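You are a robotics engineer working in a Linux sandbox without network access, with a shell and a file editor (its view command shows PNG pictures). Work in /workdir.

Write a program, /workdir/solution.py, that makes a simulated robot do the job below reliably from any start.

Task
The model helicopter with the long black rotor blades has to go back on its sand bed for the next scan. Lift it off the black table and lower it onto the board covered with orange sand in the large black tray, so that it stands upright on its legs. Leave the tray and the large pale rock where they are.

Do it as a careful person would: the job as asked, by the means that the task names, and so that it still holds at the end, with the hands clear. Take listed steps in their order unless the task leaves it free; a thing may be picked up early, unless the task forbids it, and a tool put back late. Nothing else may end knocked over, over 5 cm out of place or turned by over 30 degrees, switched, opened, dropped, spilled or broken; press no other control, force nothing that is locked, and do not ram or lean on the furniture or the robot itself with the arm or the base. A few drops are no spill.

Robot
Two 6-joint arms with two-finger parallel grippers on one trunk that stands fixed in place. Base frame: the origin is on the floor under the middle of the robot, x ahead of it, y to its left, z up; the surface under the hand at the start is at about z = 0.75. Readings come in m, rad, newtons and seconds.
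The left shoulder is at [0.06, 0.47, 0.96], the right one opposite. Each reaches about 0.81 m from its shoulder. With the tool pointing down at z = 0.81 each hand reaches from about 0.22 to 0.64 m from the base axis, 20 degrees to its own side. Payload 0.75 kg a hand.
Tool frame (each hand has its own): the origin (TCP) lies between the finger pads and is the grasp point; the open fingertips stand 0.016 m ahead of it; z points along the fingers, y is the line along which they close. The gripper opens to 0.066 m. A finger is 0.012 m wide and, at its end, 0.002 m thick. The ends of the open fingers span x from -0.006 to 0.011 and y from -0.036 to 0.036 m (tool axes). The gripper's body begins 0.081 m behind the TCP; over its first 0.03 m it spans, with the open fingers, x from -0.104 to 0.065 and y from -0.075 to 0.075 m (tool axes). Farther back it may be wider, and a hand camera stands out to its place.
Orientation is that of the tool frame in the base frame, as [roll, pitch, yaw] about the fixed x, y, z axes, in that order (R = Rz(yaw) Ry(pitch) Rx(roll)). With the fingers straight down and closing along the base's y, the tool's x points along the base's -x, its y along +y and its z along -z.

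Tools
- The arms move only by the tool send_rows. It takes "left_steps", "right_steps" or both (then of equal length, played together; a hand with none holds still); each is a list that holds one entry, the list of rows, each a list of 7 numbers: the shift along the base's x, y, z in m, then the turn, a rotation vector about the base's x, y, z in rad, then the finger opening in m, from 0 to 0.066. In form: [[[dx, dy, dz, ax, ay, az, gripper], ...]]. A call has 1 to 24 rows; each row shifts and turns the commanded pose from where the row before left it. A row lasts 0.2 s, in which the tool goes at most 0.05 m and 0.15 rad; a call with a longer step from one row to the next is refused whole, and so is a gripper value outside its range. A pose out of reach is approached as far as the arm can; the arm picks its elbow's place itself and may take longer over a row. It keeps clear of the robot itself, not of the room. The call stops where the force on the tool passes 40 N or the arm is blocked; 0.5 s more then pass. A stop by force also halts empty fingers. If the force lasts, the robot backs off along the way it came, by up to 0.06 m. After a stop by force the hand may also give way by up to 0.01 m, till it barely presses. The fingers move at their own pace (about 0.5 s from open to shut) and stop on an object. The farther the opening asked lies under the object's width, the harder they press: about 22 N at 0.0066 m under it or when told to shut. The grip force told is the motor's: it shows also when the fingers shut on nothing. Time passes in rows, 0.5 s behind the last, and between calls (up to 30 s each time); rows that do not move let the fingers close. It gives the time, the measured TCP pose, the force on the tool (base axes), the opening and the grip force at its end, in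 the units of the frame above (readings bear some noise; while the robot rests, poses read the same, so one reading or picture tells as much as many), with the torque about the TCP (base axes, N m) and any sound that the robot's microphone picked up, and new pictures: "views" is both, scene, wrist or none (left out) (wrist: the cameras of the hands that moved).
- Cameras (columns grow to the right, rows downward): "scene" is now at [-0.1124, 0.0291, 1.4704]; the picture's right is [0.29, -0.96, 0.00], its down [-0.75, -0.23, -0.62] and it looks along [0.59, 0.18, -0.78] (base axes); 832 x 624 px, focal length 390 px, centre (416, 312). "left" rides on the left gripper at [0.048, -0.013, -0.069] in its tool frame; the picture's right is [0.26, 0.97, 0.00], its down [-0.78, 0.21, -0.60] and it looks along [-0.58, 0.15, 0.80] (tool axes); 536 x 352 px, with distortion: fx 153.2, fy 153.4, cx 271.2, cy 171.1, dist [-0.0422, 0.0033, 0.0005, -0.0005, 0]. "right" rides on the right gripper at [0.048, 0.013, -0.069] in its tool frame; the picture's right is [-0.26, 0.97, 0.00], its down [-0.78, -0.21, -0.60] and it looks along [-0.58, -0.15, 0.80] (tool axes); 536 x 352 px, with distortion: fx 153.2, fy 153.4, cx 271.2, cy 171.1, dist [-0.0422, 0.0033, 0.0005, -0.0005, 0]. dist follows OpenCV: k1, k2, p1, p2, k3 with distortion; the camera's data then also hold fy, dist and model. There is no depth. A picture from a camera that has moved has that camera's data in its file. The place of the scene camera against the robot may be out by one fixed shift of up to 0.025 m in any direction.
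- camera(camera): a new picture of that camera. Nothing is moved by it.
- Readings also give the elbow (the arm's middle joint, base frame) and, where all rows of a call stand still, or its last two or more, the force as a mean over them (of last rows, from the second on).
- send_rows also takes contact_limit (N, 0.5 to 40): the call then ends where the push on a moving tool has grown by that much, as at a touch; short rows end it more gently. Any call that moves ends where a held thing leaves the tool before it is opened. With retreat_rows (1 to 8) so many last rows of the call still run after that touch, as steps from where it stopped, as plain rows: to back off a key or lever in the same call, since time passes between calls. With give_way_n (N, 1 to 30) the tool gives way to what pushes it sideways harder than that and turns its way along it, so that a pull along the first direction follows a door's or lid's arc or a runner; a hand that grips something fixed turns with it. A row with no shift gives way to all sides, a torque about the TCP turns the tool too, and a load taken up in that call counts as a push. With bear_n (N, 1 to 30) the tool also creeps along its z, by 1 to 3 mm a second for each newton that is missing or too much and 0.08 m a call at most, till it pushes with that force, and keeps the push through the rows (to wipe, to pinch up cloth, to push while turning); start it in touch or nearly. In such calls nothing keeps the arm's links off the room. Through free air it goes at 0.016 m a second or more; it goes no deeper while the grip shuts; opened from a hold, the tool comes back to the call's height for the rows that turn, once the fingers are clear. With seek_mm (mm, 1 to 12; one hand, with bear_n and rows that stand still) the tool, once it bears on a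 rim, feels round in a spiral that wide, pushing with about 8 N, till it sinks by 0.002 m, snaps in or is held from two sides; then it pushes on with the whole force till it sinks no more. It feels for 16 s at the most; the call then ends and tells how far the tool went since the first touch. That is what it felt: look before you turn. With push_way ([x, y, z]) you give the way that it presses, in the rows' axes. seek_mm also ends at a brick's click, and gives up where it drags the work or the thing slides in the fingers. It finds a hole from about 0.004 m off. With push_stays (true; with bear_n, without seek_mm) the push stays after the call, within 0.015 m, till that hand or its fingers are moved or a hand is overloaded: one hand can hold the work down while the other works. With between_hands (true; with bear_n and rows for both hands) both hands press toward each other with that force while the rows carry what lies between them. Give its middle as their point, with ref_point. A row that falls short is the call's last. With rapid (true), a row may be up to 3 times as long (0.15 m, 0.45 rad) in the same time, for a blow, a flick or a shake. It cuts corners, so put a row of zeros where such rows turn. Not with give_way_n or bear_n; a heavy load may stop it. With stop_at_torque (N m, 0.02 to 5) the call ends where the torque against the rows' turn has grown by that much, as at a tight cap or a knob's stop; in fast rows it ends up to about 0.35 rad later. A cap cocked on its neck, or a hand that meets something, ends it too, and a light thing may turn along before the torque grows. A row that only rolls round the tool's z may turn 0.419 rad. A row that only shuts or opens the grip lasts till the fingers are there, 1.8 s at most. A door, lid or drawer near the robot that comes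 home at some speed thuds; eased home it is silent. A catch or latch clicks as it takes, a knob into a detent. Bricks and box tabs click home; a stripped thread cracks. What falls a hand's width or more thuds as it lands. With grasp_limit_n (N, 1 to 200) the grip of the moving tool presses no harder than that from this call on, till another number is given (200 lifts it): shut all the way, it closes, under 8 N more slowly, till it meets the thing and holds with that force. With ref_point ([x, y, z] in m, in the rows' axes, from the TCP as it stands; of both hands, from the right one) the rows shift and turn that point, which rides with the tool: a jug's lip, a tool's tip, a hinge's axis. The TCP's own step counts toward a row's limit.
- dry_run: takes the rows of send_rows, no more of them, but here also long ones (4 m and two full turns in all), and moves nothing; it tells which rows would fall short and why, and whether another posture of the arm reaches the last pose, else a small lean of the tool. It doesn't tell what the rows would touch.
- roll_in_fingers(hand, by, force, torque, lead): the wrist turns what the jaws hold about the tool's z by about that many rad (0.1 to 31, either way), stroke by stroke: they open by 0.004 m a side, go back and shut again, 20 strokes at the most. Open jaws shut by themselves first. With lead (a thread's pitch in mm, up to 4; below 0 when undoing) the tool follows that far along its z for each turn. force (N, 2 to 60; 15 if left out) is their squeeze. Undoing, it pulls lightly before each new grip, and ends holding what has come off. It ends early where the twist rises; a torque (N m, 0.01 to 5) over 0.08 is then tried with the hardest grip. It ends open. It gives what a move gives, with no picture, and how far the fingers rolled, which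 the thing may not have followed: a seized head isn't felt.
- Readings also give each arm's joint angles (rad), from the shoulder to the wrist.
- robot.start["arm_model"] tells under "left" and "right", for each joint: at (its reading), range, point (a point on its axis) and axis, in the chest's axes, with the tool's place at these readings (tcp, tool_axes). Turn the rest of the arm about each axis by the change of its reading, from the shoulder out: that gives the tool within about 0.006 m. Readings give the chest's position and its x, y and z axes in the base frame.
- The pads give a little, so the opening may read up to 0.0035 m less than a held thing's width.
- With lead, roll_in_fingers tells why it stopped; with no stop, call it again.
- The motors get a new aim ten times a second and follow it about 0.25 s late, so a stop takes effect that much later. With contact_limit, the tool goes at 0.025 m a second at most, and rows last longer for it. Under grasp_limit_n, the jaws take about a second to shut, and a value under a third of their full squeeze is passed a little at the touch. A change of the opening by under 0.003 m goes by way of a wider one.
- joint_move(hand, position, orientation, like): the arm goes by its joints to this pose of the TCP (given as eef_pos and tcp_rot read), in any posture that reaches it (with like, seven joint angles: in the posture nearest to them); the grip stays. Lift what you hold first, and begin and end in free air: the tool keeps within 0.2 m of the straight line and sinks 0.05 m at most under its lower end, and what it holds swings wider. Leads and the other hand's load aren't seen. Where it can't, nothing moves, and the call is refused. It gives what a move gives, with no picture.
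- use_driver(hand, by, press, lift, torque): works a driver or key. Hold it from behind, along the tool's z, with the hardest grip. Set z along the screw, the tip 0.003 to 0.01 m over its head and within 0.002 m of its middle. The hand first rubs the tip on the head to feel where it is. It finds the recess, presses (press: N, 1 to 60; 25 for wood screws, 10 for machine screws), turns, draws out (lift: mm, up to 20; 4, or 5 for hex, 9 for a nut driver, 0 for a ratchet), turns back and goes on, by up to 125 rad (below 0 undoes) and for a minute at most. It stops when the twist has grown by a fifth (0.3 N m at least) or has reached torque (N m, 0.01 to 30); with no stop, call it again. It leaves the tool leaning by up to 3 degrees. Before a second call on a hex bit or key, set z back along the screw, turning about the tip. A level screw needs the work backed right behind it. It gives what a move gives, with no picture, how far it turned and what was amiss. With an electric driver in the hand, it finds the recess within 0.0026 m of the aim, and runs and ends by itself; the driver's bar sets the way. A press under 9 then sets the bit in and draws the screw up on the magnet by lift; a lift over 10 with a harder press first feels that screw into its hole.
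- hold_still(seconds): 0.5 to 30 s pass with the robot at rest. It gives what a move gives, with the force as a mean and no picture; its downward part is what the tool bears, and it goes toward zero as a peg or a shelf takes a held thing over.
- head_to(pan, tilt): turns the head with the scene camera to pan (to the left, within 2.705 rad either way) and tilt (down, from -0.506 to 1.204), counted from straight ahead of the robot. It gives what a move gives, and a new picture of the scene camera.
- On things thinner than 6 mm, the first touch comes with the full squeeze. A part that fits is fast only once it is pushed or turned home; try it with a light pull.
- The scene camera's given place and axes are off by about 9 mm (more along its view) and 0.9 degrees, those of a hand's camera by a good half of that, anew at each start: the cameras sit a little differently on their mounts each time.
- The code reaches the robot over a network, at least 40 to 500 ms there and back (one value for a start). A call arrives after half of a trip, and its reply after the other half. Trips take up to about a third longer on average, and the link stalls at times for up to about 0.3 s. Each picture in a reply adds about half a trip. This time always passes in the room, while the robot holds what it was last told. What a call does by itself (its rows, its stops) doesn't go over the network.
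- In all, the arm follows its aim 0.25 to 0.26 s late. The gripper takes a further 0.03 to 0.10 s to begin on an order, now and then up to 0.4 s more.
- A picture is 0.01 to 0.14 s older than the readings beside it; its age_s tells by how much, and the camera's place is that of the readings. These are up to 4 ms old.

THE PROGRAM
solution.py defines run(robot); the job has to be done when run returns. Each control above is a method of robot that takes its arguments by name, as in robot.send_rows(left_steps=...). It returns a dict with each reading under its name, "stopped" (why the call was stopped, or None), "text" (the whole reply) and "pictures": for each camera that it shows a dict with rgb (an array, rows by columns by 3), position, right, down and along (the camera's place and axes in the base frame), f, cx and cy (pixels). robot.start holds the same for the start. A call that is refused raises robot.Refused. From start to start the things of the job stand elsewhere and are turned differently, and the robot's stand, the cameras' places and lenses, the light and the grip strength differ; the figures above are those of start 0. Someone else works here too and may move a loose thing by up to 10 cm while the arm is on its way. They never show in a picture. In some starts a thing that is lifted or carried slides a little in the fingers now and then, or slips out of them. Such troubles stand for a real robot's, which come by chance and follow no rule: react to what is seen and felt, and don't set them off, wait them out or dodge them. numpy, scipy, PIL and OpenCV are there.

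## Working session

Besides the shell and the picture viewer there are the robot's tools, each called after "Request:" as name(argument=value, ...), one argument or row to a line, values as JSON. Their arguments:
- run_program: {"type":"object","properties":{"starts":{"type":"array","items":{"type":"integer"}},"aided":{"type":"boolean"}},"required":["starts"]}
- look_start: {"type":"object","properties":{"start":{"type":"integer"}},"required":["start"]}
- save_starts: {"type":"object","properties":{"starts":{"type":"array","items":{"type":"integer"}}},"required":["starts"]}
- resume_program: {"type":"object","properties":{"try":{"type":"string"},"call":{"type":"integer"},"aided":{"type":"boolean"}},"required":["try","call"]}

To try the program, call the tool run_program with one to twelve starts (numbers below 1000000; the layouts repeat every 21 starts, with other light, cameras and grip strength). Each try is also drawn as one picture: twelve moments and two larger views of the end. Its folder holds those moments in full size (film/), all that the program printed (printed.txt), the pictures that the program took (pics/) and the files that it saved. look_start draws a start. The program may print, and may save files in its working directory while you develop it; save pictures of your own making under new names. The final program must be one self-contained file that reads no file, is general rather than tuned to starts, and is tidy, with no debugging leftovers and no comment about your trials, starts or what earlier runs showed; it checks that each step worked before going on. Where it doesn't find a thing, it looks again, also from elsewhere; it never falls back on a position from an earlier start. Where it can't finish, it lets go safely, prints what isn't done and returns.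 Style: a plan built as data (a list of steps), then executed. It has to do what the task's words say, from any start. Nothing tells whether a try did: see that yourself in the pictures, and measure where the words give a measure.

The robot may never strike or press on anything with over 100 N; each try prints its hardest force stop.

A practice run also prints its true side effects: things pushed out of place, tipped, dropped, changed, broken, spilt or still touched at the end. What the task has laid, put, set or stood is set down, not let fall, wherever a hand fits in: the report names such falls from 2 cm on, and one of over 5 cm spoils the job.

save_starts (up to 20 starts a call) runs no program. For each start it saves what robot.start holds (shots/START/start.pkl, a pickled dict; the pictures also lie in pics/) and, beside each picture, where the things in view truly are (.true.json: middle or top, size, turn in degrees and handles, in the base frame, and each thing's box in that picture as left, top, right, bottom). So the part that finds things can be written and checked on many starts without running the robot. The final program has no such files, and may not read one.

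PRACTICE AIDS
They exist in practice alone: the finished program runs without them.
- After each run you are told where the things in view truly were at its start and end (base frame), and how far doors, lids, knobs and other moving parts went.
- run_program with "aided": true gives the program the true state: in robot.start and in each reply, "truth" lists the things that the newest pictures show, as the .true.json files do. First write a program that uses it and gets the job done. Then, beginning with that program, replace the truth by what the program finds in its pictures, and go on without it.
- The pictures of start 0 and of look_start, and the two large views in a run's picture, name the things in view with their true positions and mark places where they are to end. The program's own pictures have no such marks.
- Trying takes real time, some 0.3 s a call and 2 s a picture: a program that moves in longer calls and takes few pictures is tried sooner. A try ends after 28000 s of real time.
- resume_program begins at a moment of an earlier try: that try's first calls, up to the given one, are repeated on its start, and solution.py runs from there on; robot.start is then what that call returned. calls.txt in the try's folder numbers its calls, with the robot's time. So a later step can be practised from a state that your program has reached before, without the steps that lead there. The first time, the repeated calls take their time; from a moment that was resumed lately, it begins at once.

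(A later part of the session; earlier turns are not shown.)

Request:
run_program(
  starts=[19954,10511],
  aided=true,
)

```text
start 19954: the program ran to its end; ended at 96 s after 52 calls; force stops 0; side effects: none; picture: runs/023_start19954/film.png
truly, at the start (base frame, m): model helicopter middle [0.533, 0.289, 0.869], turned -32.0 degrees; sandy wooden board top [0.557, -0.144, 0.767], turned -91.0 degrees; upper rotor middle [0.543, 0.293, 0.927], turned to 0.0 degrees (shut 0.0, open 360.0); lower rotor middle [0.539, 0.291, 0.897], turned to -0.0 degrees (shut 0.0, open 360.0); tape strip middle [0.279, -0.025, 0.75], turned -90.0 degrees; tape strip middle [0.363, 0.067, 0.75], turned 0.0 degrees; lens flap middle [0.299, -0.391, 0.9], turned to 170.0 degrees (shut 0.0, open 170.0); wooden board middle [0.557, -0.144, 0.768], turned -91.0 degrees; black tray middle [0.557, -0.144, 0.772], turned -91.0 degrees; zoom ring middle [0.308, -0.44, 0.8], turned to 0.0 degrees (shut 0.0, open 70.0); shutter button middle [0.35, -0.475, 0.839], slid to -0.0 (shut 0.0, open 0.002); battery lid middle [0.383, -0.48, 0.827], turned to -0.0 degrees (shut 0.0, open 110.0); battery lid latch middle [0.404, -0.469, 0.806], slid to 0.0 (shut 0.0, open 0.014); camera middle [0.326, -0.462, 0.804], turned -170.0 degrees; camera power switch middle [0.358, -0.51, 0.843], slid to 0.0 (shut 0.0, open 0.01); mode dial middle [0.28, -0.512, 0.844], turned to 0.0 degrees (shut 0.0, open 120.0)
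truly, at the end (base frame, m): model helicopter middle [0.524, -0.142, 0.892], turned -88.0 degrees; lens flap middle [0.299, -0.391, 0.9], turned to 170.0 degrees (shut 0.0, open 170.0); mode dial middle [0.28, -0.512, 0.844], turned to 0.0 degrees (shut 0.0, open 120.0); camera power switch middle [0.358, -0.51, 0.843], slid to 0.0 (shut 0.0, open 0.01); shutter button middle [0.35, -0.475, 0.839], slid to -0.0 (shut 0.0, open 0.002); battery lid middle [0.383, -0.48, 0.827], turned to -0.0 degrees (shut 0.0, open 110.0); camera middle [0.326, -0.462, 0.804], turned -170.0 degrees; zoom ring middle [0.308, -0.44, 0.8], turned to 0.0 degrees (shut 0.0, open 70.0)
truly, parts that move: upper rotor turns from 0 (shut) to 360 (open) degrees: 0 at the start, -2.5 to 0.4 on the way, -2.2 at the end; lower rotor turns from 0 (shut) to 360 (open) degrees: -0 at the start, -0.2 to 2.6 on the way, 2.4 at the end; lens flap turns from 0 (shut) to 170 (open) degrees: 170 at the start, 170 to 170 on the way, 170 at the end; zoom ring turns from 0 (shut) to 70 (open) degrees: 0 at the start, 0 to 0 on the way, 0 at the end; shutter button slides from 0 (shut) to 2 (open) mm: -0 at the start, -0 to -0 on the way, -0 at the end; battery lid turns from 0 (shut) to 110 (open) degrees: -0 at the start, -0 to -0 on the way, -0 at the end; battery lid latch slides from 0 (shut) to 14 (open) mm: 0 at the start, 0 to 0 on the way, 0 at the end; camera power switch slides from 0 (shut) to 10 (open) mm: 0 at the start, 0 to 0 on the way, 0 at the end
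Done: it stands with its feet 33 mm inside the sand's edge, leaning by 0.5 degrees.

start 10511: the program ran to its end; ended at 110 s after 50 calls; force stops 0; side effects: none; picture: runs/023_start10511/film.png
truly, at the start (base frame, m): model helicopter middle [0.493, 0.307, 0.87], turned 180.0 degrees; sandy wooden board top [0.607, -0.044, 0.767], turned -91.0 degrees; upper rotor middle [0.486, 0.299, 0.928], turned to 0.0 degrees (shut 0.0, open 360.0); lower rotor middle [0.489, 0.302, 0.897], turned to -0.0 degrees (shut 0.0, open 360.0); lens flap middle [0.349, -0.291, 0.9], turned to 170.0 degrees (shut 0.0, open 170.0); tape strip middle [0.329, 0.075, 0.75], turned -90.0 degrees; tape strip middle [0.413, 0.167, 0.75], turned 0.0 degrees; zoom ring middle [0.358, -0.34, 0.8], turned to 0.0 degrees (shut 0.0, open 70.0); wooden board middle [0.607, -0.044, 0.768], turned -91.0 degrees; black tray middle [0.607, -0.044, 0.772], turned -91.0 degrees; shutter button middle [0.4, -0.375, 0.839], slid to -0.0 (shut 0.0, open 0.002); battery lid middle [0.433, -0.38, 0.827], turned to -0.0 degrees (shut 0.0, open 110.0); camera middle [0.376, -0.362, 0.804], turned -170.0 degrees; battery lid latch middle [0.454, -0.369, 0.806], slid to 0.0 (shut 0.0, open 0.014); mode dial middle [0.33, -0.412, 0.844], turned to 0.0 degrees (shut 0.0, open 120.0); camera power switch middle [0.408, -0.41, 0.843], slid to 0.0 (shut 0.0, open 0.01)
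truly, at the end (base frame, m): model helicopter middle [0.613, -0.043, 0.893], turned 180.0 degrees; sandy wooden board top [0.607, -0.044, 0.767], turned -91.0 degrees; mode dial middle [0.33, -0.412, 0.844], turned to 0.0 degrees (shut 0.0, open 120.0); lens flap middle [0.349, -0.291, 0.9], turned to 170.0 degrees (shut 0.0, open 170.0); camera power switch middle [0.408, -0.41, 0.843], slid to 0.0 (shut 0.0, open 0.01); shutter button middle [0.4, -0.375, 0.839], slid to -0.0 (shut 0.0, open 0.002); battery lid middle [0.433, -0.38, 0.827], turned to -0.0 degrees (shut 0.0, open 110.0); camera middle [0.376, -0.362, 0.804], turned -170.0 degrees; zoom ring middle [0.358, -0.34, 0.8], turned to 0.0 degrees (shut 0.0, open 70.0)
truly, parts that move: upper rotor turns from 0 (shut) to 360 (open) degrees: 0 at the start, -35.6 to 0 on the way, -35.4 at the end; lower rotor turns from 0 (shut) to 360 (open) degrees: -0 at the start, -10.3 to 0.2 on the way, -2.9 at the end; lens flap turns from 0 (shut) to 170 (open) degrees: 170 at the start, 170 to 170 on the way, 170 at the end; zoom ring turns from 0 (shut) to 70 (open) degrees: 0 at the start, 0 to 0 on the way, 0 at the end; shutter button slides from 0 (shut) to 2 (open) mm: -0 at the start, -0 to -0 on the way, -0 at the end; battery lid turns from 0 (shut) to 110 (open) degrees: -0 at the start, -0 to -0 on the way, -0 at the end; battery lid latch slides from 0 (shut) to 14 (open) mm: 0 at the start, 0 to 0 on the way, 0 at the end; mode dial turns from 0 (shut) to 120 (open) degrees: 0 at the start, 0 to 0 on the way, 0 at the end
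Done: it stands with its feet 36 mm inside the sand's edge, leaning by 1.1 degrees.
```

```bash
cd /workdir; cp dev/main.py solution.py; cp dev/main.py dev/main_v4.py; md5sum solution.py; awk 'length>120' solution.py; grep -n "truth\|open(\|pickle" solution.py
```

```text
2973745011e548e35f453a0073e890c3  solution.py
```

Request:
run_program(
  starts=[21021,22052,23104,24155,25206,26257,27308,28359,29415,30469,31520,32563],
)

```text
start 21021: the program ran to its end; ended at 95 s after 50 calls; force stops 0; side effects: none; picture: runs/024_start21021/film.png
truly, at the start (base frame, m): model helicopter middle [0.38, 0.312, 0.869], turned -132.0 degrees; sandy wooden board top [0.557, -0.094, 0.767], turned -91.0 degrees; upper rotor middle [0.382, 0.301, 0.927], turned to 0.0 degrees (shut 0.0, open 360.0); lower rotor middle [0.381, 0.306, 0.897], turned to -0.0 degrees (shut 0.0, open 360.0); rotor switch middle [0.403, 0.298, 0.869], slid to 0.0 (shut 0.0, open 0.012); tape strip middle [0.279, 0.025, 0.75], turned -90.0 degrees; lens flap middle [0.299, -0.341, 0.9], turned to 170.0 degrees (shut 0.0, open 170.0); tape strip middle [0.363, 0.117, 0.75], turned 0.0 degrees; wooden board middle [0.557, -0.094, 0.768], turned -91.0 degrees; black tray middle [0.557, -0.094, 0.772], turned -91.0 degrees; zoom ring middle [0.308, -0.39, 0.8], turned to 0.0 degrees (shut 0.0, open 70.0); shutter button middle [0.35, -0.425, 0.839], slid to -0.0 (shut 0.0, open 0.002); battery lid middle [0.383, -0.43, 0.827], turned to -0.0 degrees (shut 0.0, open 110.0); battery lid latch middle [0.404, -0.419, 0.806], slid to 0.0 (shut 0.0, open 0.014); camera middle [0.326, -0.412, 0.804], turned -170.0 degrees; camera power switch middle [0.358, -0.46, 0.843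], slid to 0.0 (shut 0.0, open 0.01)
truly, at the end (base frame, m): model helicopter middle [0.53, -0.08, 0.893], turned 176.0 degrees; lens flap middle [0.299, -0.341, 0.9], turned to 170.0 degrees (shut 0.0, open 170.0); mode dial middle [0.28, -0.462, 0.844], turned to 0.0 degrees (shut 0.0, open 120.0); camera power switch middle [0.358, -0.46, 0.843], slid to 0.0 (shut 0.0, open 0.01); shutter button middle [0.35, -0.425, 0.839], slid to -0.0 (shut 0.0, open 0.002); battery lid middle [0.383, -0.43, 0.827], turned to -0.0 degrees (shut 0.0, open 110.0); camera middle [0.326, -0.412, 0.804], turned -170.0 degrees; zoom ring middle [0.308, -0.39, 0.8], turned to 0.0 degrees (shut 0.0, open 70.0)
truly, parts that move: upper rotor turns from 0 (shut) to 360 (open) degrees: 0 at the start, 0 to 0.9 on the way, 0.8 at the end; lower rotor turns from 0 (shut) to 360 (open) degrees: -0 at the start, -0.9 to -0 on the way, -0.8 at the end; rotor switch slides from 0 (shut) to 12 (open) mm: 0 at the start, 0 to 0 on the way, 0 at the end; lens flap turns from 0 (shut) to 170 (open) degrees: 170 at the start, 170 to 170 on the way, 170 at the end; zoom ring turns from 0 (shut) to 70 (open) degrees: 0 at the start, 0 to 0 on the way, 0 at the end; shutter button slides from 0 (shut) to 2 (open) mm: -0 at the start, -0 to -0 on the way, -0 at the end; battery lid turns from 0 (shut) to 110 (open) degrees: -0 at the start, -0 to -0 on the way, -0 at the end; battery lid latch slides from 0 (shut) to 14 (open) mm: 0 at the start, 0 to 0 on the way, 0 at the end
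Done: it stands with its feet 17 mm inside the sand's edge, leaning by 1.6 degrees.

start 22052: the program ran to its end; ended at 102 s after 51 calls; force stops 0; side effects: none; picture: runs/024_start22052/film.png
truly, at the start (base frame, m): model helicopter middle [0.489, 0.311, 0.869], turned -89.0 degrees; sandy wooden board top [0.607, -0.094, 0.767], turned -91.0 degrees; upper rotor middle [0.498, 0.304, 0.927], turned to 0.0 degrees (shut 0.0, open 360.0); lower rotor middle [0.494, 0.307, 0.897], turned to -0.0 degrees (shut 0.0, open 360.0); tape strip middle [0.33, 0.024, 0.75], turned -90.0 degrees; lens flap middle [0.349, -0.341, 0.9], turned to 170.0 degrees (shut 0.0, open 170.0); tape strip middle [0.413, 0.117, 0.75], turned 0.0 degrees; zoom ring middle [0.358, -0.39, 0.8], turned to 0.0 degrees (shut 0.0, open 70.0); wooden board middle [0.607, -0.094, 0.768], turned -91.0 degrees; black tray middle [0.607, -0.094, 0.772], turned -91.0 degrees; shutter button middle [0.4, -0.425, 0.839], slid to -0.0 (shut 0.0, open 0.002)
truly, at the end (base frame, m): model helicopter middle [0.633, -0.081, 0.893], turned -178.0 degrees; sandy wooden board top [0.607, -0.094, 0.767], turned -91.0 degrees; mode dial middle [0.33, -0.462, 0.844], turned to 0.0 degrees (shut 0.0, open 120.0); lens flap middle [0.349, -0.341, 0.9], turned to 170.0 degrees (shut 0.0, open 170.0); camera power switch middle [0.408, -0.461, 0.843], slid to 0.0 (shut 0.0, open 0.01); shutter button middle [0.4, -0.425, 0.839], slid to -0.0 (shut 0.0, open 0.002); battery lid middle [0.432, -0.43, 0.827], turned to -0.0 degrees (shut 0.0, open 110.0); camera middle [0.376, -0.412, 0.804], turned -170.0 degrees; zoom ring middle [0.358, -0.39, 0.8], turned to 0.0 degrees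 (shut 0.0, open 70.0)
truly, parts that move: upper rotor turns from 0 (shut) to 360 (open) degrees: 0 at the start, -40.1 to 0.1 on the way, -39.2 at the end; lower rotor turns from 0 (shut) to 360 (open) degrees: -0 at the start, -0.1 to 22.6 on the way, 22.2 at the end; lens flap turns from 0 (shut) to 170 (open) degrees: 170 at the start, 170 to 170 on the way, 170 at the end; zoom ring turns from 0 (shut) to 70 (open) degrees: 0 at the start, 0 to 0 on the way, 0 at the end; shutter button slides from 0 (shut) to 2 (open) mm: -0 at the start, -0 to -0 on the way, -0 at the end; mode dial turns from 0 (shut) to 120 (open) degrees: 0 at the start, 0 to 0 on the way, 0 at the end; camera power switch slides from 0 (shut) to 10 (open) mm: 0 at the start, 0 to 0 on the way, 0 at the end; battery lid turns from 0 (shut) to 110 (open) degrees: -0 at the start, -0 to -0 on the way, -0 at the end
Done: it stands with its feet 17 mm inside the sand's edge, leaning by 0.5 degrees.

start 23104: the program ran to its end; ended at 98 s after 50 calls; force stops 0; side effects: none; picture: runs/024_start23104/film.png
truly, at the start (base frame, m): model helicopter middle [0.533, 0.289, 0.869], turned -32.0 degrees; sandy wooden board top [0.557, -0.144, 0.767], turned -91.0 degrees; tape strip middle [0.279, -0.025, 0.75], turned -90.0 degrees; tape strip middle [0.363, 0.067, 0.75], turned 0.0 degrees; lens flap middle [0.299, -0.391, 0.9], turned to 170.0 degrees (shut 0.0, open 170.0); wooden board middle [0.557, -0.144, 0.768], turned -91.0 degrees; black tray middle [0.557, -0.144, 0.772], turned -91.0 degrees; upper rotor middle [0.543, 0.293, 0.927], turned to 0.0 degrees (shut 0.0, open 360.0); lower rotor middle [0.539, 0.291, 0.897], turned to -0.0 degrees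 (shut 0.0, open 360.0); zoom ring middle [0.308, -0.44, 0.8], turned to 0.0 degrees (shut 0.0, open 70.0); shutter button middle [0.35, -0.475, 0.839], slid to -0.0 (shut 0.0, open 0.002); battery lid middle [0.383, -0.48, 0.827], turned to -0.0 degrees (shut 0.0, open 110.0); battery lid latch middle [0.404, -0.469, 0.806], slid to 0.0 (shut 0.0, open 0.014); camera middle [0.326, -0.462, 0.804], turned -170.0 degrees
truly, at the end (base frame, m): model helicopter middle [0.542, -0.14, 0.893], turned -90.0 degrees; lens flap middle [0.299, -0.391, 0.9], turned to 170.0 degrees (shut 0.0, open 170.0); mode dial middle [0.28, -0.512, 0.844], turned to 0.0 degrees (shut 0.0, open 120.0); camera power switch middle [0.358, -0.51, 0.843], slid to 0.0 (shut 0.0, open 0.01); shutter button middle [0.35, -0.475, 0.839], slid to -0.0 (shut 0.0, open 0.002); battery lid middle [0.383, -0.48, 0.827], turned to -0.0 degrees (shut 0.0, open 110.0); camera middle [0.326, -0.462, 0.804], turned -170.0 degrees; zoom ring middle [0.308, -0.44, 0.8], turned to 0.0 degrees (shut 0.0, open 70.0)
truly, parts that move: lens flap turns from 0 (shut) to 170 (open) degrees: 170 at the start, 170 to 170 on the way, 170 at the end; upper rotor turns from 0 (shut) to 360 (open) degrees: 0 at the start, -2.3 to 0.5 on the way, -2.1 at the end; lower rotor turns from 0 (shut) to 360 (open) degrees: -0 at the start, -0.3 to 2.5 on the way, 2.3 at the end; zoom ring turns from 0 (shut) to 70 (open) degrees: 0 at the start, 0 to 0 on the way, 0 at the end; shutter button slides from 0 (shut) to 2 (open) mm: -0 at the start, -0 to -0 on the way, -0 at the end; battery lid turns from 0 (shut) to 110 (open) degrees: -0 at the start, -0 to -0 on the way, -0 at the end; battery lid latch slides from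 0 (shut) to 14 (open) mm: 0 at the start, 0 to 0 on the way, 0 at the end; mode dial turns from 0 (shut) to 120 (open) degrees: 0 at the start, 0 to 0 on the way, 0 at the end
Done: it stands with its feet 34 mm inside the sand's edge, leaning by 0.5 degrees.

start 24155: the program ran to its end; ended at 112 s after 50 calls; force stops 0; side effects: none; picture: runs/024_start24155/film.png
truly, at the start (base frame, m): model helicopter middle [0.528, 0.338, 0.869], turned 116.0 degrees; sandy wooden board top [0.557, -0.094, 0.767], turned -91.0 degrees; upper rotor middle [0.517, 0.34, 0.927], turned to 0.0 degrees (shut 0.0, open 360.0); lower rotor middle [0.522, 0.339, 0.897], turned to -0.0 degrees (shut 0.0, open 360.0); tape strip middle [0.279, 0.025, 0.75], turned -90.0 degrees; tape strip middle [0.363, 0.117, 0.75], turned 0.0 degrees; wooden board middle [0.557, -0.094, 0.768], turned -91.0 degrees; black tray middle [0.557, -0.094, 0.772], turned -91.0 degrees; lens flap middle [0.299, -0.341, 0.9], turned to 170.0 degrees (shut 0.0, open 170.0); zoom ring middle [0.308, -0.39, 0.8], turned to 0.0 degrees (shut 0.0, open 70.0); shutter button middle [0.35, -0.425, 0.839], slid to -0.0 (shut 0.0, open 0.002); battery lid middle [0.383, -0.43, 0.827], turned to -0.0 degrees (shut 0.0, open 110.0); battery lid latch middle [0.404, -0.419, 0.806], slid to 0.0 (shut 0.0, open 0.014); camera middle [0.326, -0.412, 0.804], turned -170.0 degrees; camera power switch middle [0.358, -0.46, 0.843], slid to 0.0 (shut 0.0, open 0.01)
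truly, at the end (base frame, m): model helicopter middle [0.559, -0.092, 0.892], turned 89.0 degrees; sandy wooden board top [0.557, -0.094, 0.767], turned -91.0 degrees; lens flap middle [0.299, -0.341, 0.9], turned to 170.0 degrees (shut 0.0, open 170.0); mode dial middle [0.28, -0.462, 0.844], turned to 0.0 degrees (shut 0.0, open 120.0); camera power switch middle [0.358, -0.46, 0.843], slid to 0.0 (shut 0.0, open 0.01); shutter button middle [0.35, -0.425, 0.839], slid to -0.0 (shut 0.0, open 0.002); battery lid middle [0.383, -0.43, 0.827], turned to -0.0 degrees (shut 0.0, open 110.0); camera middle [0.326, -0.412, 0.804], turned -170.0 degrees; zoom ring middle [0.308, -0.39, 0.8], turned to 0.0 degrees (shut 0.0, open 70.0); battery lid latch middle [0.404, -0.419, 0.806], slid to 0.0 (shut 0.0, open 0.014)
truly, parts that move: upper rotor turns from 0 (shut) to 360 (open) degrees: 0 at the start, -2.2 to 0 on the way, -2 at the end; lower rotor turns from 0 (shut) to 360 (open) degrees: -0 at the start, -0 to 2.2 on the way, 2.1 at the end; lens flap turns from 0 (shut) to 170 (open) degrees: 170 at the start, 170 to 170 on the way, 170 at the end; zoom ring turns from 0 (shut) to 70 (open) degrees: 0 at the start, 0 to 0 on the way, 0 at the end; shutter button slides from 0 (shut) to 2 (open) mm: -0 at the start, -0 to -0 on the way, -0 at the end; battery lid turns from 0 (shut) to 110 (open) degrees: -0 at the start, -0 to -0 on the way, -0 at the end; battery lid latch slides from 0 (shut) to 14 (open) mm: 0 at the start, 0 to 0 on the way, 0 at the end; camera power switch slides from 0 (shut) to 10 (open) mm: 0 at the start, 0 to 0 on the way, 0 at the end
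Done: it stands with its feet 39 mm inside the sand's edge, leaning by 0.6 degrees.

start 25206: the program ran to its end; ended at 100 s after 51 calls; force stops 0; side effects: none; picture: runs/024_start25206/film.png
truly, at the start (base frame, m): model helicopter middle [0.534, 0.371, 0.869], turned -68.0 degrees; sandy wooden board top [0.557, -0.094, 0.767], turned -91.0 degrees; upper rotor middle [0.544, 0.368, 0.927], turned to 0.0 degrees (shut 0.0, open 360.0); lower rotor middle [0.54, 0.369, 0.897], turned to -0.0 degrees (shut 0.0, open 360.0); tape strip middle [0.28, 0.024, 0.75], turned -90.0 degrees; tape strip middle [0.363, 0.117, 0.75], turned 0.0 degrees; wooden board middle [0.557, -0.094, 0.768], turned -91.0 degrees; black tray middle [0.557, -0.094, 0.772], turned -91.0 degrees; lens flap middle [0.299, -0.341, 0.9], turned to 170.0 degrees (shut 0.0, open 170.0); zoom ring middle [0.308, -0.39, 0.8], turned to 0.0 degrees (shut 0.0, open 70.0); shutter button middle [0.35, -0.425, 0.839], slid to -0.0 (shut 0.0, open 0.002); battery lid middle [0.382, -0.43, 0.827], turned to -0.0 degrees (shut 0.0, open 110.0); battery lid latch middle [0.404, -0.419, 0.806], slid to 0.0 (shut 0.0, open 0.014); camera middle [0.326, -0.412, 0.804], turned -170.0 degrees; camera power switch middle [0.358, -0.461, 0.843], slid to 0.0 (shut 0.0, open 0.01)
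truly, at the end (base frame, m): model helicopter middle [0.561, -0.094, 0.893], turned -91.0 degrees; sandy wooden board top [0.557, -0.094, 0.767], turned -91.0 degrees; lens flap middle [0.299, -0.341, 0.9], turned to 170.0 degrees (shut 0.0, open 170.0); mode dial middle [0.28, -0.462, 0.844], turned to 0.0 degrees (shut 0.0, open 120.0); camera power switch middle [0.358, -0.461, 0.843], slid to 0.0 (shut 0.0, open 0.01); shutter button middle [0.35, -0.425, 0.839], slid to -0.0 (shut 0.0, open 0.002); battery lid middle [0.382, -0.43, 0.827], turned to -0.0 degrees (shut 0.0, open 110.0); camera middle [0.326, -0.412, 0.804], turned -170.0 degrees; zoom ring middle [0.308, -0.39, 0.8], turned to 0.0 degrees (shut 0.0, open 70.0)
truly, parts that move: upper rotor turns from 0 (shut) to 360 (open) degrees: 0 at the start, -0.6 to 0.1 on the way, -0.5 at the end; lower rotor turns from 0 (shut) to 360 (open) degrees: -0 at the start, -0.1 to 0.6 on the way, 0.5 at the end; lens flap turns from 0 (shut) to 170 (open) degrees: 170 at the start, 170 to 170 on the way, 170 at the end; zoom ring turns from 0 (shut) to 70 (open) degrees: 0 at the start, 0 to 0 on the way, 0 at the end; shutter button slides from 0 (shut) to 2 (open) mm: -0 at the start, -0 to -0 on the way, -0 at the end; battery lid turns from 0 (shut) to 110 (open) degrees: -0 at the start, -0 to -0 on the way, -0 at the end; battery lid latch slides from 0 (shut) to 14 (open) mm: 0 at the start, 0 to 0 on the way, 0 at the end; camera power switch slides from 0 (shut) to 10 (open) mm: 0 at the start, 0 to 0 on the way, 0 at the end
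Done: it stands with its feet 38 mm inside the sand's edge, leaning by 0.6 degrees.

start 26257: the program ran to its end; ended at 103 s after 53 calls; force stops 0; side effects: none; picture: runs/024_start26257/film.png
truly, at the start (base frame, m): model helicopter middle [0.523, 0.401, 0.869], turned -111.0 degrees; sandy wooden board top [0.557, -0.044, 0.767], turned -91.0 degrees; upper rotor middle [0.528, 0.392, 0.927], turned to 0.0 degrees (shut 0.0, open 360.0); lower rotor middle [0.526, 0.395, 0.897], turned to -0.0 degrees (shut 0.0, open 360.0); tape strip middle [0.279, 0.075, 0.75], turned -90.0 degrees; lens flap middle [0.299, -0.291, 0.9], turned to 170.0 degrees (shut 0.0, open 170.0); tape strip middle [0.363, 0.167, 0.75], turned 0.0 degrees; wooden board middle [0.557, -0.044, 0.768], turned -91.0 degrees; black tray middle [0.557, -0.044, 0.772], turned -91.0 degrees; zoom ring middle [0.308, -0.34, 0.8], turned to 0.0 degrees (shut 0.0, open 70.0); shutter button middle [0.35, -0.375, 0.839], slid to -0.0 (shut 0.0, open 0.002)
truly, at the end (base frame, m): model helicopter middle [0.563, -0.046, 0.893], turned 179.0 degrees; sandy wooden board top [0.557, -0.044, 0.767], turned -91.0 degrees; mode dial middle [0.28, -0.412, 0.844], turned to 0.0 degrees (shut 0.0, open 120.0); lens flap middle [0.299, -0.291, 0.9], turned to 170.0 degrees (shut 0.0, open 170.0); shutter button middle [0.35, -0.375, 0.839], slid to -0.0 (shut 0.0, open 0.002); battery lid middle [0.383, -0.38, 0.827], turned to -0.0 degrees (shut 0.0, open 110.0); camera middle [0.326, -0.362, 0.804], turned -170.0 degrees; zoom ring middle [0.308, -0.34, 0.8], turned to 0.0 degrees (shut 0.0, open 70.0)
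truly, parts that move: upper rotor turns from 0 (shut) to 360 (open) degrees: 0 at the start, -4.6 to 0.2 on the way, -4.5 at the end; lower rotor turns from 0 (shut) to 360 (open) degrees: -0 at the start, -0.4 to 4.2 on the way, 4 at the end; lens flap turns from 0 (shut) to 170 (open) degrees: 170 at the start, 170 to 170 on the way, 170 at the end; zoom ring turns from 0 (shut) to 70 (open) degrees: 0 at the start, 0 to 0 on the way, 0 at the end; shutter button slides from 0 (shut) to 2 (open) mm: -0 at the start, -0 to -0 on the way, -0 at the end; mode dial turns from 0 (shut) to 120 (open) degrees: 0 at the start, 0 to 0 on the way, 0 at the end; battery lid turns from 0 (shut) to 110 (open) degrees: -0 at the start, -0 to -0 on the way, -0 at the end; battery lid latch slides from 0 (shut) to 14 (open) mm: 0 at the start, 0 to 0 on the way, 0 at the end
Done: it stands with its feet 39 mm inside the sand's edge, leaning by 1.4 degrees.

start 27308: the program ran to its end; ended at 94 s after 51 calls; force stops 0; side effects: none; picture: runs/024_start27308/film.png
truly, at the start (base frame, m): model helicopter middle [0.407, 0.321, 0.869], turned 122.0 degrees; sandy wooden board top [0.557, -0.094, 0.767], turned -91.0 degrees; upper rotor middle [0.396, 0.322, 0.927], turned to 0.0 degrees (shut 0.0, open 360.0); lower rotor middle [0.401, 0.322, 0.897], turned to -0.0 degrees (shut 0.0, open 360.0); lens flap middle [0.299, -0.341, 0.9], turned to 170.0 degrees (shut 0.0, open 170.0); tape strip middle [0.28, 0.024, 0.75], turned -90.0 degrees; tape strip middle [0.363, 0.117, 0.75], turned 0.0 degrees; wooden board middle [0.557, -0.094, 0.768], turned -91.0 degrees; black tray middle [0.557, -0.094, 0.772], turned -91.0 degrees; zoom ring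 middle [0.308, -0.39, 0.8], turned to 0.0 degrees (shut 0.0, open 70.0); shutter button middle [0.35, -0.425, 0.839], slid to -0.0 (shut 0.0, open 0.002); battery lid middle [0.382, -0.43, 0.827], turned to -0.0 degrees (shut 0.0, open 110.0); battery lid latch middle [0.404, -0.419, 0.806], slid to 0.0 (shut 0.0, open 0.014); camera middle [0.326, -0.412, 0.804], turned -170.0 degrees; camera power switch middle [0.358, -0.461, 0.843], slid to 0.0 (shut 0.0, open 0.01); mode dial middle [0.28, -0.462, 0.844], turned to 0.0 degrees (shut 0.0, open 120.0)
truly, at the end (base frame, m): model helicopter middle [0.568, -0.089, 0.893], turned 90.0 degrees; sandy wooden board top [0.557, -0.094, 0.767], turned -91.0 degrees; lens flap middle [0.299, -0.341, 0.9], turned to 170.0 degrees (shut 0.0, open 170.0); mode dial middle [0.28, -0.462, 0.844], turned to 0.0 degrees (shut 0.0, open 120.0); camera power switch middle [0.358, -0.461, 0.843], slid to 0.0 (shut 0.0, open 0.01); shutter button middle [0.35, -0.425, 0.839], slid to -0.0 (shut 0.0, open 0.002); battery lid middle [0.382, -0.43, 0.827], turned to -0.0 degrees (shut 0.0, open 110.0); camera middle [0.326, -0.412, 0.804], turned -170.0 degrees; zoom ring middle [0.308, -0.39, 0.8], turned to 0.0 degrees (shut 0.0, open 70.0)
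truly, parts that move: upper rotor turns from 0 (shut) to 360 (open) degrees: 0 at the start, -5.6 to 0 on the way, -5.5 at the end; lower rotor turns from 0 (shut) to 360 (open) degrees: -0 at the start, -0 to 5.7 on the way, 5.6 at the end; lens flap turns from 0 (shut) to 170 (open) degrees: 170 at the start, 170 to 170 on the way, 170 at the end; zoom ring turns from 0 (shut) to 70 (open) degrees: 0 at the start, 0 to 0 on the way, 0 at the end; shutter button slides from 0 (shut) to 2 (open) mm: -0 at the start, -0 to -0 on the way, -0 at the end; battery lid turns from 0 (shut) to 110 (open) degrees: -0 at the start, -0 to -0 on the way, -0 at the end; battery lid latch slides from 0 (shut) to 14 (open) mm: 0 at the start, 0 to 0 on the way, 0 at the end; camera power switch slides from 0 (shut) to 10 (open) mm: 0 at the start, 0 to 0 on the way, 0 at the end
Done: it stands with its feet 35 mm inside the sand's edge, leaning by 1.1 degrees.

start 28359: the program ran to its end; ended at 93 s after 49 calls; force stops 0; side effects: none; picture: runs/024_start28359/film.png
truly, at the start (base frame, m): model helicopter middle [0.536, 0.323, 0.869], turned 107.0 degrees; sandy wooden board top [0.607, -0.094, 0.767], turned -91.0 degrees; upper rotor middle [0.526, 0.327, 0.927], turned to 0.0 degrees (shut 0.0, open 360.0); lower rotor middle [0.53, 0.325, 0.897], turned to -0.0 degrees (shut 0.0, open 360.0); tape strip middle [0.33, 0.024, 0.75], turned -90.0 degrees; lens flap middle [0.349, -0.341, 0.9], turned to 170.0 degrees (shut 0.0, open 170.0); tape strip middle [0.413, 0.117, 0.75], turned 0.0 degrees; zoom ring middle [0.358, -0.39, 0.8], turned to 0.0 degrees (shut 0.0, open 70.0); wooden board middle [0.607, -0.094, 0.768], turned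 -91.0 degrees; black tray middle [0.607, -0.094, 0.772], turned -91.0 degrees; shutter button middle [0.4, -0.425, 0.839], slid to -0.0 (shut 0.0, open 0.002); camera middle [0.376, -0.412, 0.804], turned -170.0 degrees
truly, at the end (base frame, m): model helicopter middle [0.602, -0.098, 0.892], turned 90.0 degrees; sandy wooden board top [0.607, -0.094, 0.767], turned -91.0 degrees; mode dial middle [0.33, -0.462, 0.844], turned to 0.0 degrees (shut 0.0, open 120.0); lens flap middle [0.349, -0.341, 0.9], turned to 170.0 degrees (shut 0.0, open 170.0); camera power switch middle [0.408, -0.461, 0.843], slid to 0.0 (shut 0.0, open 0.01); shutter button middle [0.4, -0.425, 0.839], slid to -0.0 (shut 0.0, open 0.002); battery lid middle [0.432, -0.43, 0.827], turned to -0.0 degrees (shut 0.0, open 110.0); camera middle [0.376, -0.412, 0.804], turned -170.0 degrees; zoom ring middle [0.358, -0.39, 0.8], turned to 0.0 degrees (shut 0.0, open 70.0)
truly, parts that move: upper rotor turns from 0 (shut) to 360 (open) degrees: 0 at the start, -1.5 to 0 on the way, -1.1 at the end; lower rotor turns from 0 (shut) to 360 (open) degrees: -0 at the start, -0 to 1.5 on the way, 1.1 at the end; lens flap turns from 0 (shut) to 170 (open) degrees: 170 at the start, 170 to 170 on the way, 170 at the end; zoom ring turns from 0 (shut) to 70 (open) degrees: 0 at the start, 0 to 0 on the way, 0 at the end; shutter button slides from 0 (shut) to 2 (open) mm: -0 at the start, -0 to -0 on the way, -0 at the end; mode dial turns from 0 (shut) to 120 (open) degrees: 0 at the start, 0 to 0 on the way, 0 at the end; camera power switch slides from 0 (shut) to 10 (open) mm: 0 at the start, 0 to 0 on the way, 0 at the end; battery lid turns from 0 (shut) to 110 (open) degrees: -0 at the start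, -0 to -0 on the way, -0 at the end
Done: it stands with its feet 38 mm inside the sand's edge, leaning by 0.2 degrees.

start 29415: the program ran to its end; ended at 108 s after 50 calls; force stops 0; side effects: none; picture: runs/024_start29415/film.png
truly, at the start (base frame, m): model helicopter middle [0.557, 0.335, 0.869], turned 132.0 degrees; sandy wooden board top [0.557, -0.094, 0.767], turned -91.0 degrees; upper rotor middle [0.546, 0.334, 0.927], turned to 0.0 degrees (shut 0.0, open 360.0); lower rotor middle [0.551, 0.335, 0.897], turned to -0.0 degrees (shut 0.0, open 360.0); lens flap middle [0.299, -0.341, 0.9], turned to 170.0 degrees (shut 0.0, open 170.0); tape strip middle [0.28, 0.024, 0.75], turned -90.0 degrees; wooden board middle [0.557, -0.094, 0.768], turned -91.0 degrees; black tray middle [0.557, -0.094, 0.772], turned -91.0 degrees; tape strip middle [0.363, 0.117, 0.75], turned 0.0 degrees; zoom ring middle [0.308, -0.39, 0.8], turned to 0.0 degrees (shut 0.0, open 70.0); shutter button middle [0.35, -0.425, 0.839], slid to -0.0 (shut 0.0, open 0.002); battery lid middle [0.382, -0.43, 0.827], turned to -0.0 degrees (shut 0.0, open 110.0); battery lid latch middle [0.404, -0.419, 0.806], slid to 0.0 (shut 0.0, open 0.014); camera middle [0.326, -0.412, 0.804], turned -170.0 degrees; camera power switch middle [0.358, -0.461, 0.843], slid to 0.0 (shut 0.0, open 0.01); mode dial middle [0.28, -0.462, 0.844], turned to 0.0 degrees (shut 0.0, open 120.0)
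truly, at the end (base frame, m): model helicopter middle [0.55, -0.088, 0.893], turned 90.0 degrees; sandy wooden board top [0.557, -0.094, 0.767], turned -91.0 degrees; lens flap middle [0.299, -0.341, 0.9], turned to 170.0 degrees (shut 0.0, open 170.0); mode dial middle [0.28, -0.462, 0.844], turned to 0.0 degrees (shut 0.0, open 120.0); camera power switch middle [0.358, -0.461, 0.843], slid to 0.0 (shut 0.0, open 0.01); shutter button middle [0.35, -0.425, 0.839], slid to -0.0 (shut 0.0, open 0.002); battery lid middle [0.382, -0.43, 0.827], turned to -0.0 degrees (shut 0.0, open 110.0); camera middle [0.326, -0.412, 0.804], turned -170.0 degrees; zoom ring middle [0.308, -0.39, 0.8], turned to 0.0 degrees (shut 0.0, open 70.0)
truly, parts that move: upper rotor turns from 0 (shut) to 360 (open) degrees: 0 at the start, -2.3 to 0 on the way, -2.1 at the end; lower rotor turns from 0 (shut) to 360 (open) degrees: -0 at the start, -0 to 2.3 on the way, 2.2 at the end; lens flap turns from 0 (shut) to 170 (open) degrees: 170 at the start, 170 to 170 on the way, 170 at the end; zoom ring turns from 0 (shut) to 70 (open) degrees: 0 at the start, 0 to 0 on the way, 0 at the end; shutter button slides from 0 (shut) to 2 (open) mm: -0 at the start, -0 to -0 on the way, -0 at the end; battery lid turns from 0 (shut) to 110 (open) degrees: -0 at the start, -0 to -0 on the way, -0 at the end; battery lid latch slides from 0 (shut) to 14 (open) mm: 0 at the start, 0 to 0 on the way, 0 at the end; camera power switch slides from 0 (shut) to 10 (open) mm: 0 at the start, 0 to 0 on the way, 0 at the end
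Done: it stands with its feet 34 mm inside the sand's edge, leaning by 2.0 degrees.

start 30469: the program ran to its end; ended at 94 s after 52 calls; force stops 0; side effects: none; picture: runs/024_start30469/film.png
truly, at the start (base frame, m): model helicopter middle [0.422, 0.323, 0.869], turned -52.0 degrees; sandy wooden board top [0.557, -0.094, 0.767], turned -91.0 degrees; upper rotor middle [0.433, 0.323, 0.927], turned to 0.0 degrees (shut 0.0, open 360.0); lower rotor middle [0.429, 0.323, 0.897], turned to -0.0 degrees (shut 0.0, open 360.0); tape strip middle [0.28, 0.024, 0.75], turned -90.0 degrees; lens flap middle [0.299, -0.341, 0.9], turned to 170.0 degrees (shut 0.0, open 170.0); tape strip middle [0.363, 0.117, 0.75], turned 0.0 degrees; wooden board middle [0.557, -0.094, 0.768], turned -91.0 degrees; black tray middle [0.557, -0.094, 0.772], turned -91.0 degrees; zoom ring middle [0.308, -0.39, 0.8], turned to 0.0 degrees (shut 0.0, open 70.0); shutter button middle [0.35, -0.425, 0.839], slid to -0.0 (shut 0.0, open 0.002); battery lid middle [0.382, -0.43, 0.827], turned to -0.0 degrees (shut 0.0, open 110.0); battery lid latch middle [0.404, -0.419, 0.806], slid to 0.0 (shut 0.0, open 0.014); camera middle [0.326, -0.412, 0.804], turned -170.0 degrees; camera power switch middle [0.358, -0.461, 0.843], slid to 0.0 (shut 0.0, open 0.01); mode dial middle [0.28, -0.462, 0.844], turned to 0.0 degrees (shut 0.0, open 120.0)
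truly, at the end (base frame, m): model helicopter middle [0.538, -0.094, 0.893], turned -88.0 degrees; lens flap middle [0.299, -0.341, 0.9], turned to 170.0 degrees (shut 0.0, open 170.0); mode dial middle [0.28, -0.462, 0.844], turned to 0.0 degrees (shut 0.0, open 120.0); camera power switch middle [0.358, -0.461, 0.843], slid to 0.0 (shut 0.0, open 0.01); shutter button middle [0.35, -0.425, 0.839], slid to -0.0 (shut 0.0, open 0.002); battery lid middle [0.382, -0.43, 0.827], turned to -0.0 degrees (shut 0.0, open 110.0); camera middle [0.326, -0.412, 0.804], turned -170.0 degrees; zoom ring middle [0.308, -0.39, 0.8], turned to 0.0 degrees (shut 0.0, open 70.0)
truly, parts that move: upper rotor turns from 0 (shut) to 360 (open) degrees: 0 at the start, -2.2 to 0 on the way, -2.2 at the end; lower rotor turns from 0 (shut) to 360 (open) degrees: -0 at the start, -0 to 2.2 on the way, 2.2 at the end; lens flap turns from 0 (shut) to 170 (open) degrees: 170 at the start, 170 to 170 on the way, 170 at the end; zoom ring turns from 0 (shut) to 70 (open) degrees: 0 at the start, 0 to 0 on the way, 0 at the end; shutter button slides from 0 (shut) to 2 (open) mm: -0 at the start, -0 to -0 on the way, -0 at the end; battery lid turns from 0 (shut) to 110 (open) degrees: -0 at the start, -0 to -0 on the way, -0 at the end; battery lid latch slides from 0 (shut) to 14 (open) mm: 0 at the start, 0 to 0 on the way, 0 at the end; camera power switch slides from 0 (shut) to 10 (open) mm: 0 at the start, 0 to 0 on the way, 0 at the end
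Done: it stands with its feet 34 mm inside the sand's edge, leaning by 1.5 degrees.

start 31520: the program ran to its end; ended at 100 s after 51 calls; force stops 0; side effects: none; picture: runs/024_start31520/film.png
truly, at the start (base frame, m): model helicopter middle [0.407, 0.262, 0.869], turned -58.0 degrees; sandy wooden board top [0.557, -0.144, 0.767], turned -91.0 degrees; upper rotor middle [0.418, 0.261, 0.927], turned to 0.0 degrees (shut 0.0, open 360.0); lower rotor middle [0.414, 0.261, 0.897], turned to -0.0 degrees (shut 0.0, open 360.0); tape strip middle [0.279, -0.026, 0.75], turned -90.0 degrees; lens flap middle [0.299, -0.391, 0.9], turned to 170.0 degrees (shut 0.0, open 170.0); tape strip middle [0.363, 0.067, 0.75], turned 0.0 degrees; wooden board middle [0.557, -0.144, 0.768], turned -91.0 degrees; black tray middle [0.557, -0.144, 0.772], turned -91.0 degrees; zoom ring middle [0.308, -0.44, 0.8], turned to 0.0 degrees (shut 0.0, open 70.0); shutter button middle [0.35, -0.475, 0.839], slid to -0.0 (shut 0.0, open 0.002); battery lid middle [0.382, -0.48, 0.827], turned to -0.0 degrees (shut 0.0, open 110.0); battery lid latch middle [0.404, -0.469, 0.806], slid to 0.0 (shut 0.0, open 0.014); camera middle [0.326, -0.462, 0.804], turned -170.0 degrees
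truly, at the end (base frame, m): model helicopter middle [0.556, -0.132, 0.893], turned -88.0 degrees; sandy wooden board top [0.557, -0.144, 0.767], turned -91.0 degrees; lens flap middle [0.299, -0.391, 0.9], turned to 170.0 degrees (shut 0.0, open 170.0); mode dial middle [0.28, -0.512, 0.844], turned to 0.0 degrees (shut 0.0, open 120.0); camera power switch middle [0.357, -0.511, 0.843], slid to 0.0 (shut 0.0, open 0.01); shutter button middle [0.35, -0.475, 0.839], slid to -0.0 (shut 0.0, open 0.002); battery lid middle [0.382, -0.48, 0.827], turned to -0.0 degrees (shut 0.0, open 110.0); camera middle [0.326, -0.462, 0.804], turned -170.0 degrees; zoom ring middle [0.308, -0.44, 0.8], turned to 0.0 degrees (shut 0.0, open 70.0)
truly, parts that move: upper rotor turns from 0 (shut) to 360 (open) degrees: 0 at the start, -1.6 to 0.1 on the way, -1.4 at the end; lower rotor turns from 0 (shut) to 360 (open) degrees: -0 at the start, -0 to 1.9 on the way, 1.8 at the end; lens flap turns from 0 (shut) to 170 (open) degrees: 170 at the start, 170 to 170 on the way, 170 at the end; zoom ring turns from 0 (shut) to 70 (open) degrees: 0 at the start, 0 to 0 on the way, 0 at the end; shutter button slides from 0 (shut) to 2 (open) mm: -0 at the start, -0 to -0 on the way, -0 at the end; battery lid turns from 0 (shut) to 110 (open) degrees: -0 at the start, -0 to -0 on the way, -0 at the end; battery lid latch slides from 0 (shut) to 14 (open) mm: 0 at the start, 0 to 0 on the way, 0 at the end; mode dial turns from 0 (shut) to 120 (open) degrees: 0 at the start, 0 to 0 on the way, 0 at the end
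Done: it stands with its feet 21 mm inside the sand's edge, leaning by 0.9 degrees.

start 32563: the program ran to its end; ended at 97 s after 49 calls; force stops 0; side effects: none; picture: runs/024_start32563/film.png
truly, at the start (base frame, m): model helicopter middle [0.383, 0.354, 0.869], turned 157.0 degrees; sandy wooden board top [0.557, -0.044, 0.767], turned -91.0 degrees; upper rotor middle [0.373, 0.349, 0.927], turned to 0.0 degrees (shut 0.0, open 360.0); lower rotor middle [0.377, 0.351, 0.897], turned to -0.0 degrees (shut 0.0, open 360.0); tape strip middle [0.279, 0.075, 0.75], turned -90.0 degrees; tape strip middle [0.363, 0.167, 0.75], turned 0.0 degrees; wooden board middle [0.557, -0.044, 0.768], turned -91.0 degrees; lens flap middle [0.299, -0.291, 0.9], turned to 170.0 degrees (shut 0.0, open 170.0); black tray middle [0.557, -0.044, 0.772], turned -91.0 degrees; zoom ring middle [0.308, -0.34, 0.8], turned to 0.0 degrees (shut 0.0, open 70.0); shutter button middle [0.35, -0.375, 0.839], slid to -0.0 (shut 0.0, open 0.002); battery lid middle [0.383, -0.38, 0.827], turned to -0.0 degrees (shut 0.0, open 110.0); battery lid latch middle [0.404, -0.369, 0.806], slid to 0.0 (shut 0.0, open 0.014); camera middle [0.326, -0.362, 0.804], turned -170.0 degrees; camera power switch middle [0.358, -0.41, 0.843], slid to 0.0 (shut 0.0, open 0.01); mode dial middle [0.28, -0.412, 0.844], turned to 0.0 degrees (shut 0.0, open 120.0)
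truly, at the end (base frame, m): model helicopter middle [0.557, -0.044, 0.893], turned 180.0 degrees; sandy wooden board top [0.557, -0.044, 0.767], turned -91.0 degrees; mode dial middle [0.28, -0.412, 0.844], turned to 0.0 degrees (shut 0.0, open 120.0); camera power switch middle [0.358, -0.41, 0.843], slid to 0.0 (shut 0.0, open 0.01); lens flap middle [0.299, -0.291, 0.9], turned to 170.0 degrees (shut 0.0, open 170.0); shutter button middle [0.35, -0.375, 0.839], slid to -0.0 (shut 0.0, open 0.002); battery lid middle [0.383, -0.38, 0.827], turned to -0.0 degrees (shut 0.0, open 110.0); camera middle [0.326, -0.362, 0.804], turned -170.0 degrees; zoom ring middle [0.308, -0.34, 0.8], turned to 0.0 degrees (shut 0.0, open 70.0)
truly, parts that move: upper rotor turns from 0 (shut) to 360 (open) degrees: 0 at the start, -2.2 to 0 on the way, -1.9 at the end; lower rotor turns from 0 (shut) to 360 (open) degrees: -0 at the start, -0 to 2.2 on the way, 1.8 at the end; lens flap turns from 0 (shut) to 170 (open) degrees: 170 at the start, 170 to 170 on the way, 170 at the end; zoom ring turns from 0 (shut) to 70 (open) degrees: 0 at the start, 0 to 0 on the way, 0 at the end; shutter button slides from 0 (shut) to 2 (open) mm: -0 at the start, -0 to -0 on the way, -0 at the end; battery lid turns from 0 (shut) to 110 (open) degrees: -0 at the start, -0 to -0 on the way, -0 at the end; battery lid latch slides from 0 (shut) to 14 (open) mm: 0 at the start, 0 to 0 on the way, 0 at the end; camera power switch slides from 0 (shut) to 10 (open) mm: 0 at the start, 0 to 0 on the way, 0 at the end
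Done: it stands with its feet 37 mm inside the sand's edge, leaning by 2.0 degrees.
```

```bash
cd /workdir && md5sum solution.py dev/main_v4.py && ls runs | tail -15 && ls runs/024_start22052 && cat runs/024_start22052/printed.txt | tail -30
```

```text
2973745011e548e35f453a0073e890c3  solution.py
2973745011e548e35f453a0073e890c3  dev/main_v4.py
022_start10511
023_start10511
023_start19954
024_start21021
024_start22052
024_start23104
024_start24155
024_start25206
024_start26257
024_start27308
024_start28359
024_start29415
024_start30469
024_start31520
024_start32563
calls.txt
film
film.png
pics
printed.txt
solution.py
Done: it stands with its feet 17 mm inside the sand's edge, leaning by 0.5 degrees.
```

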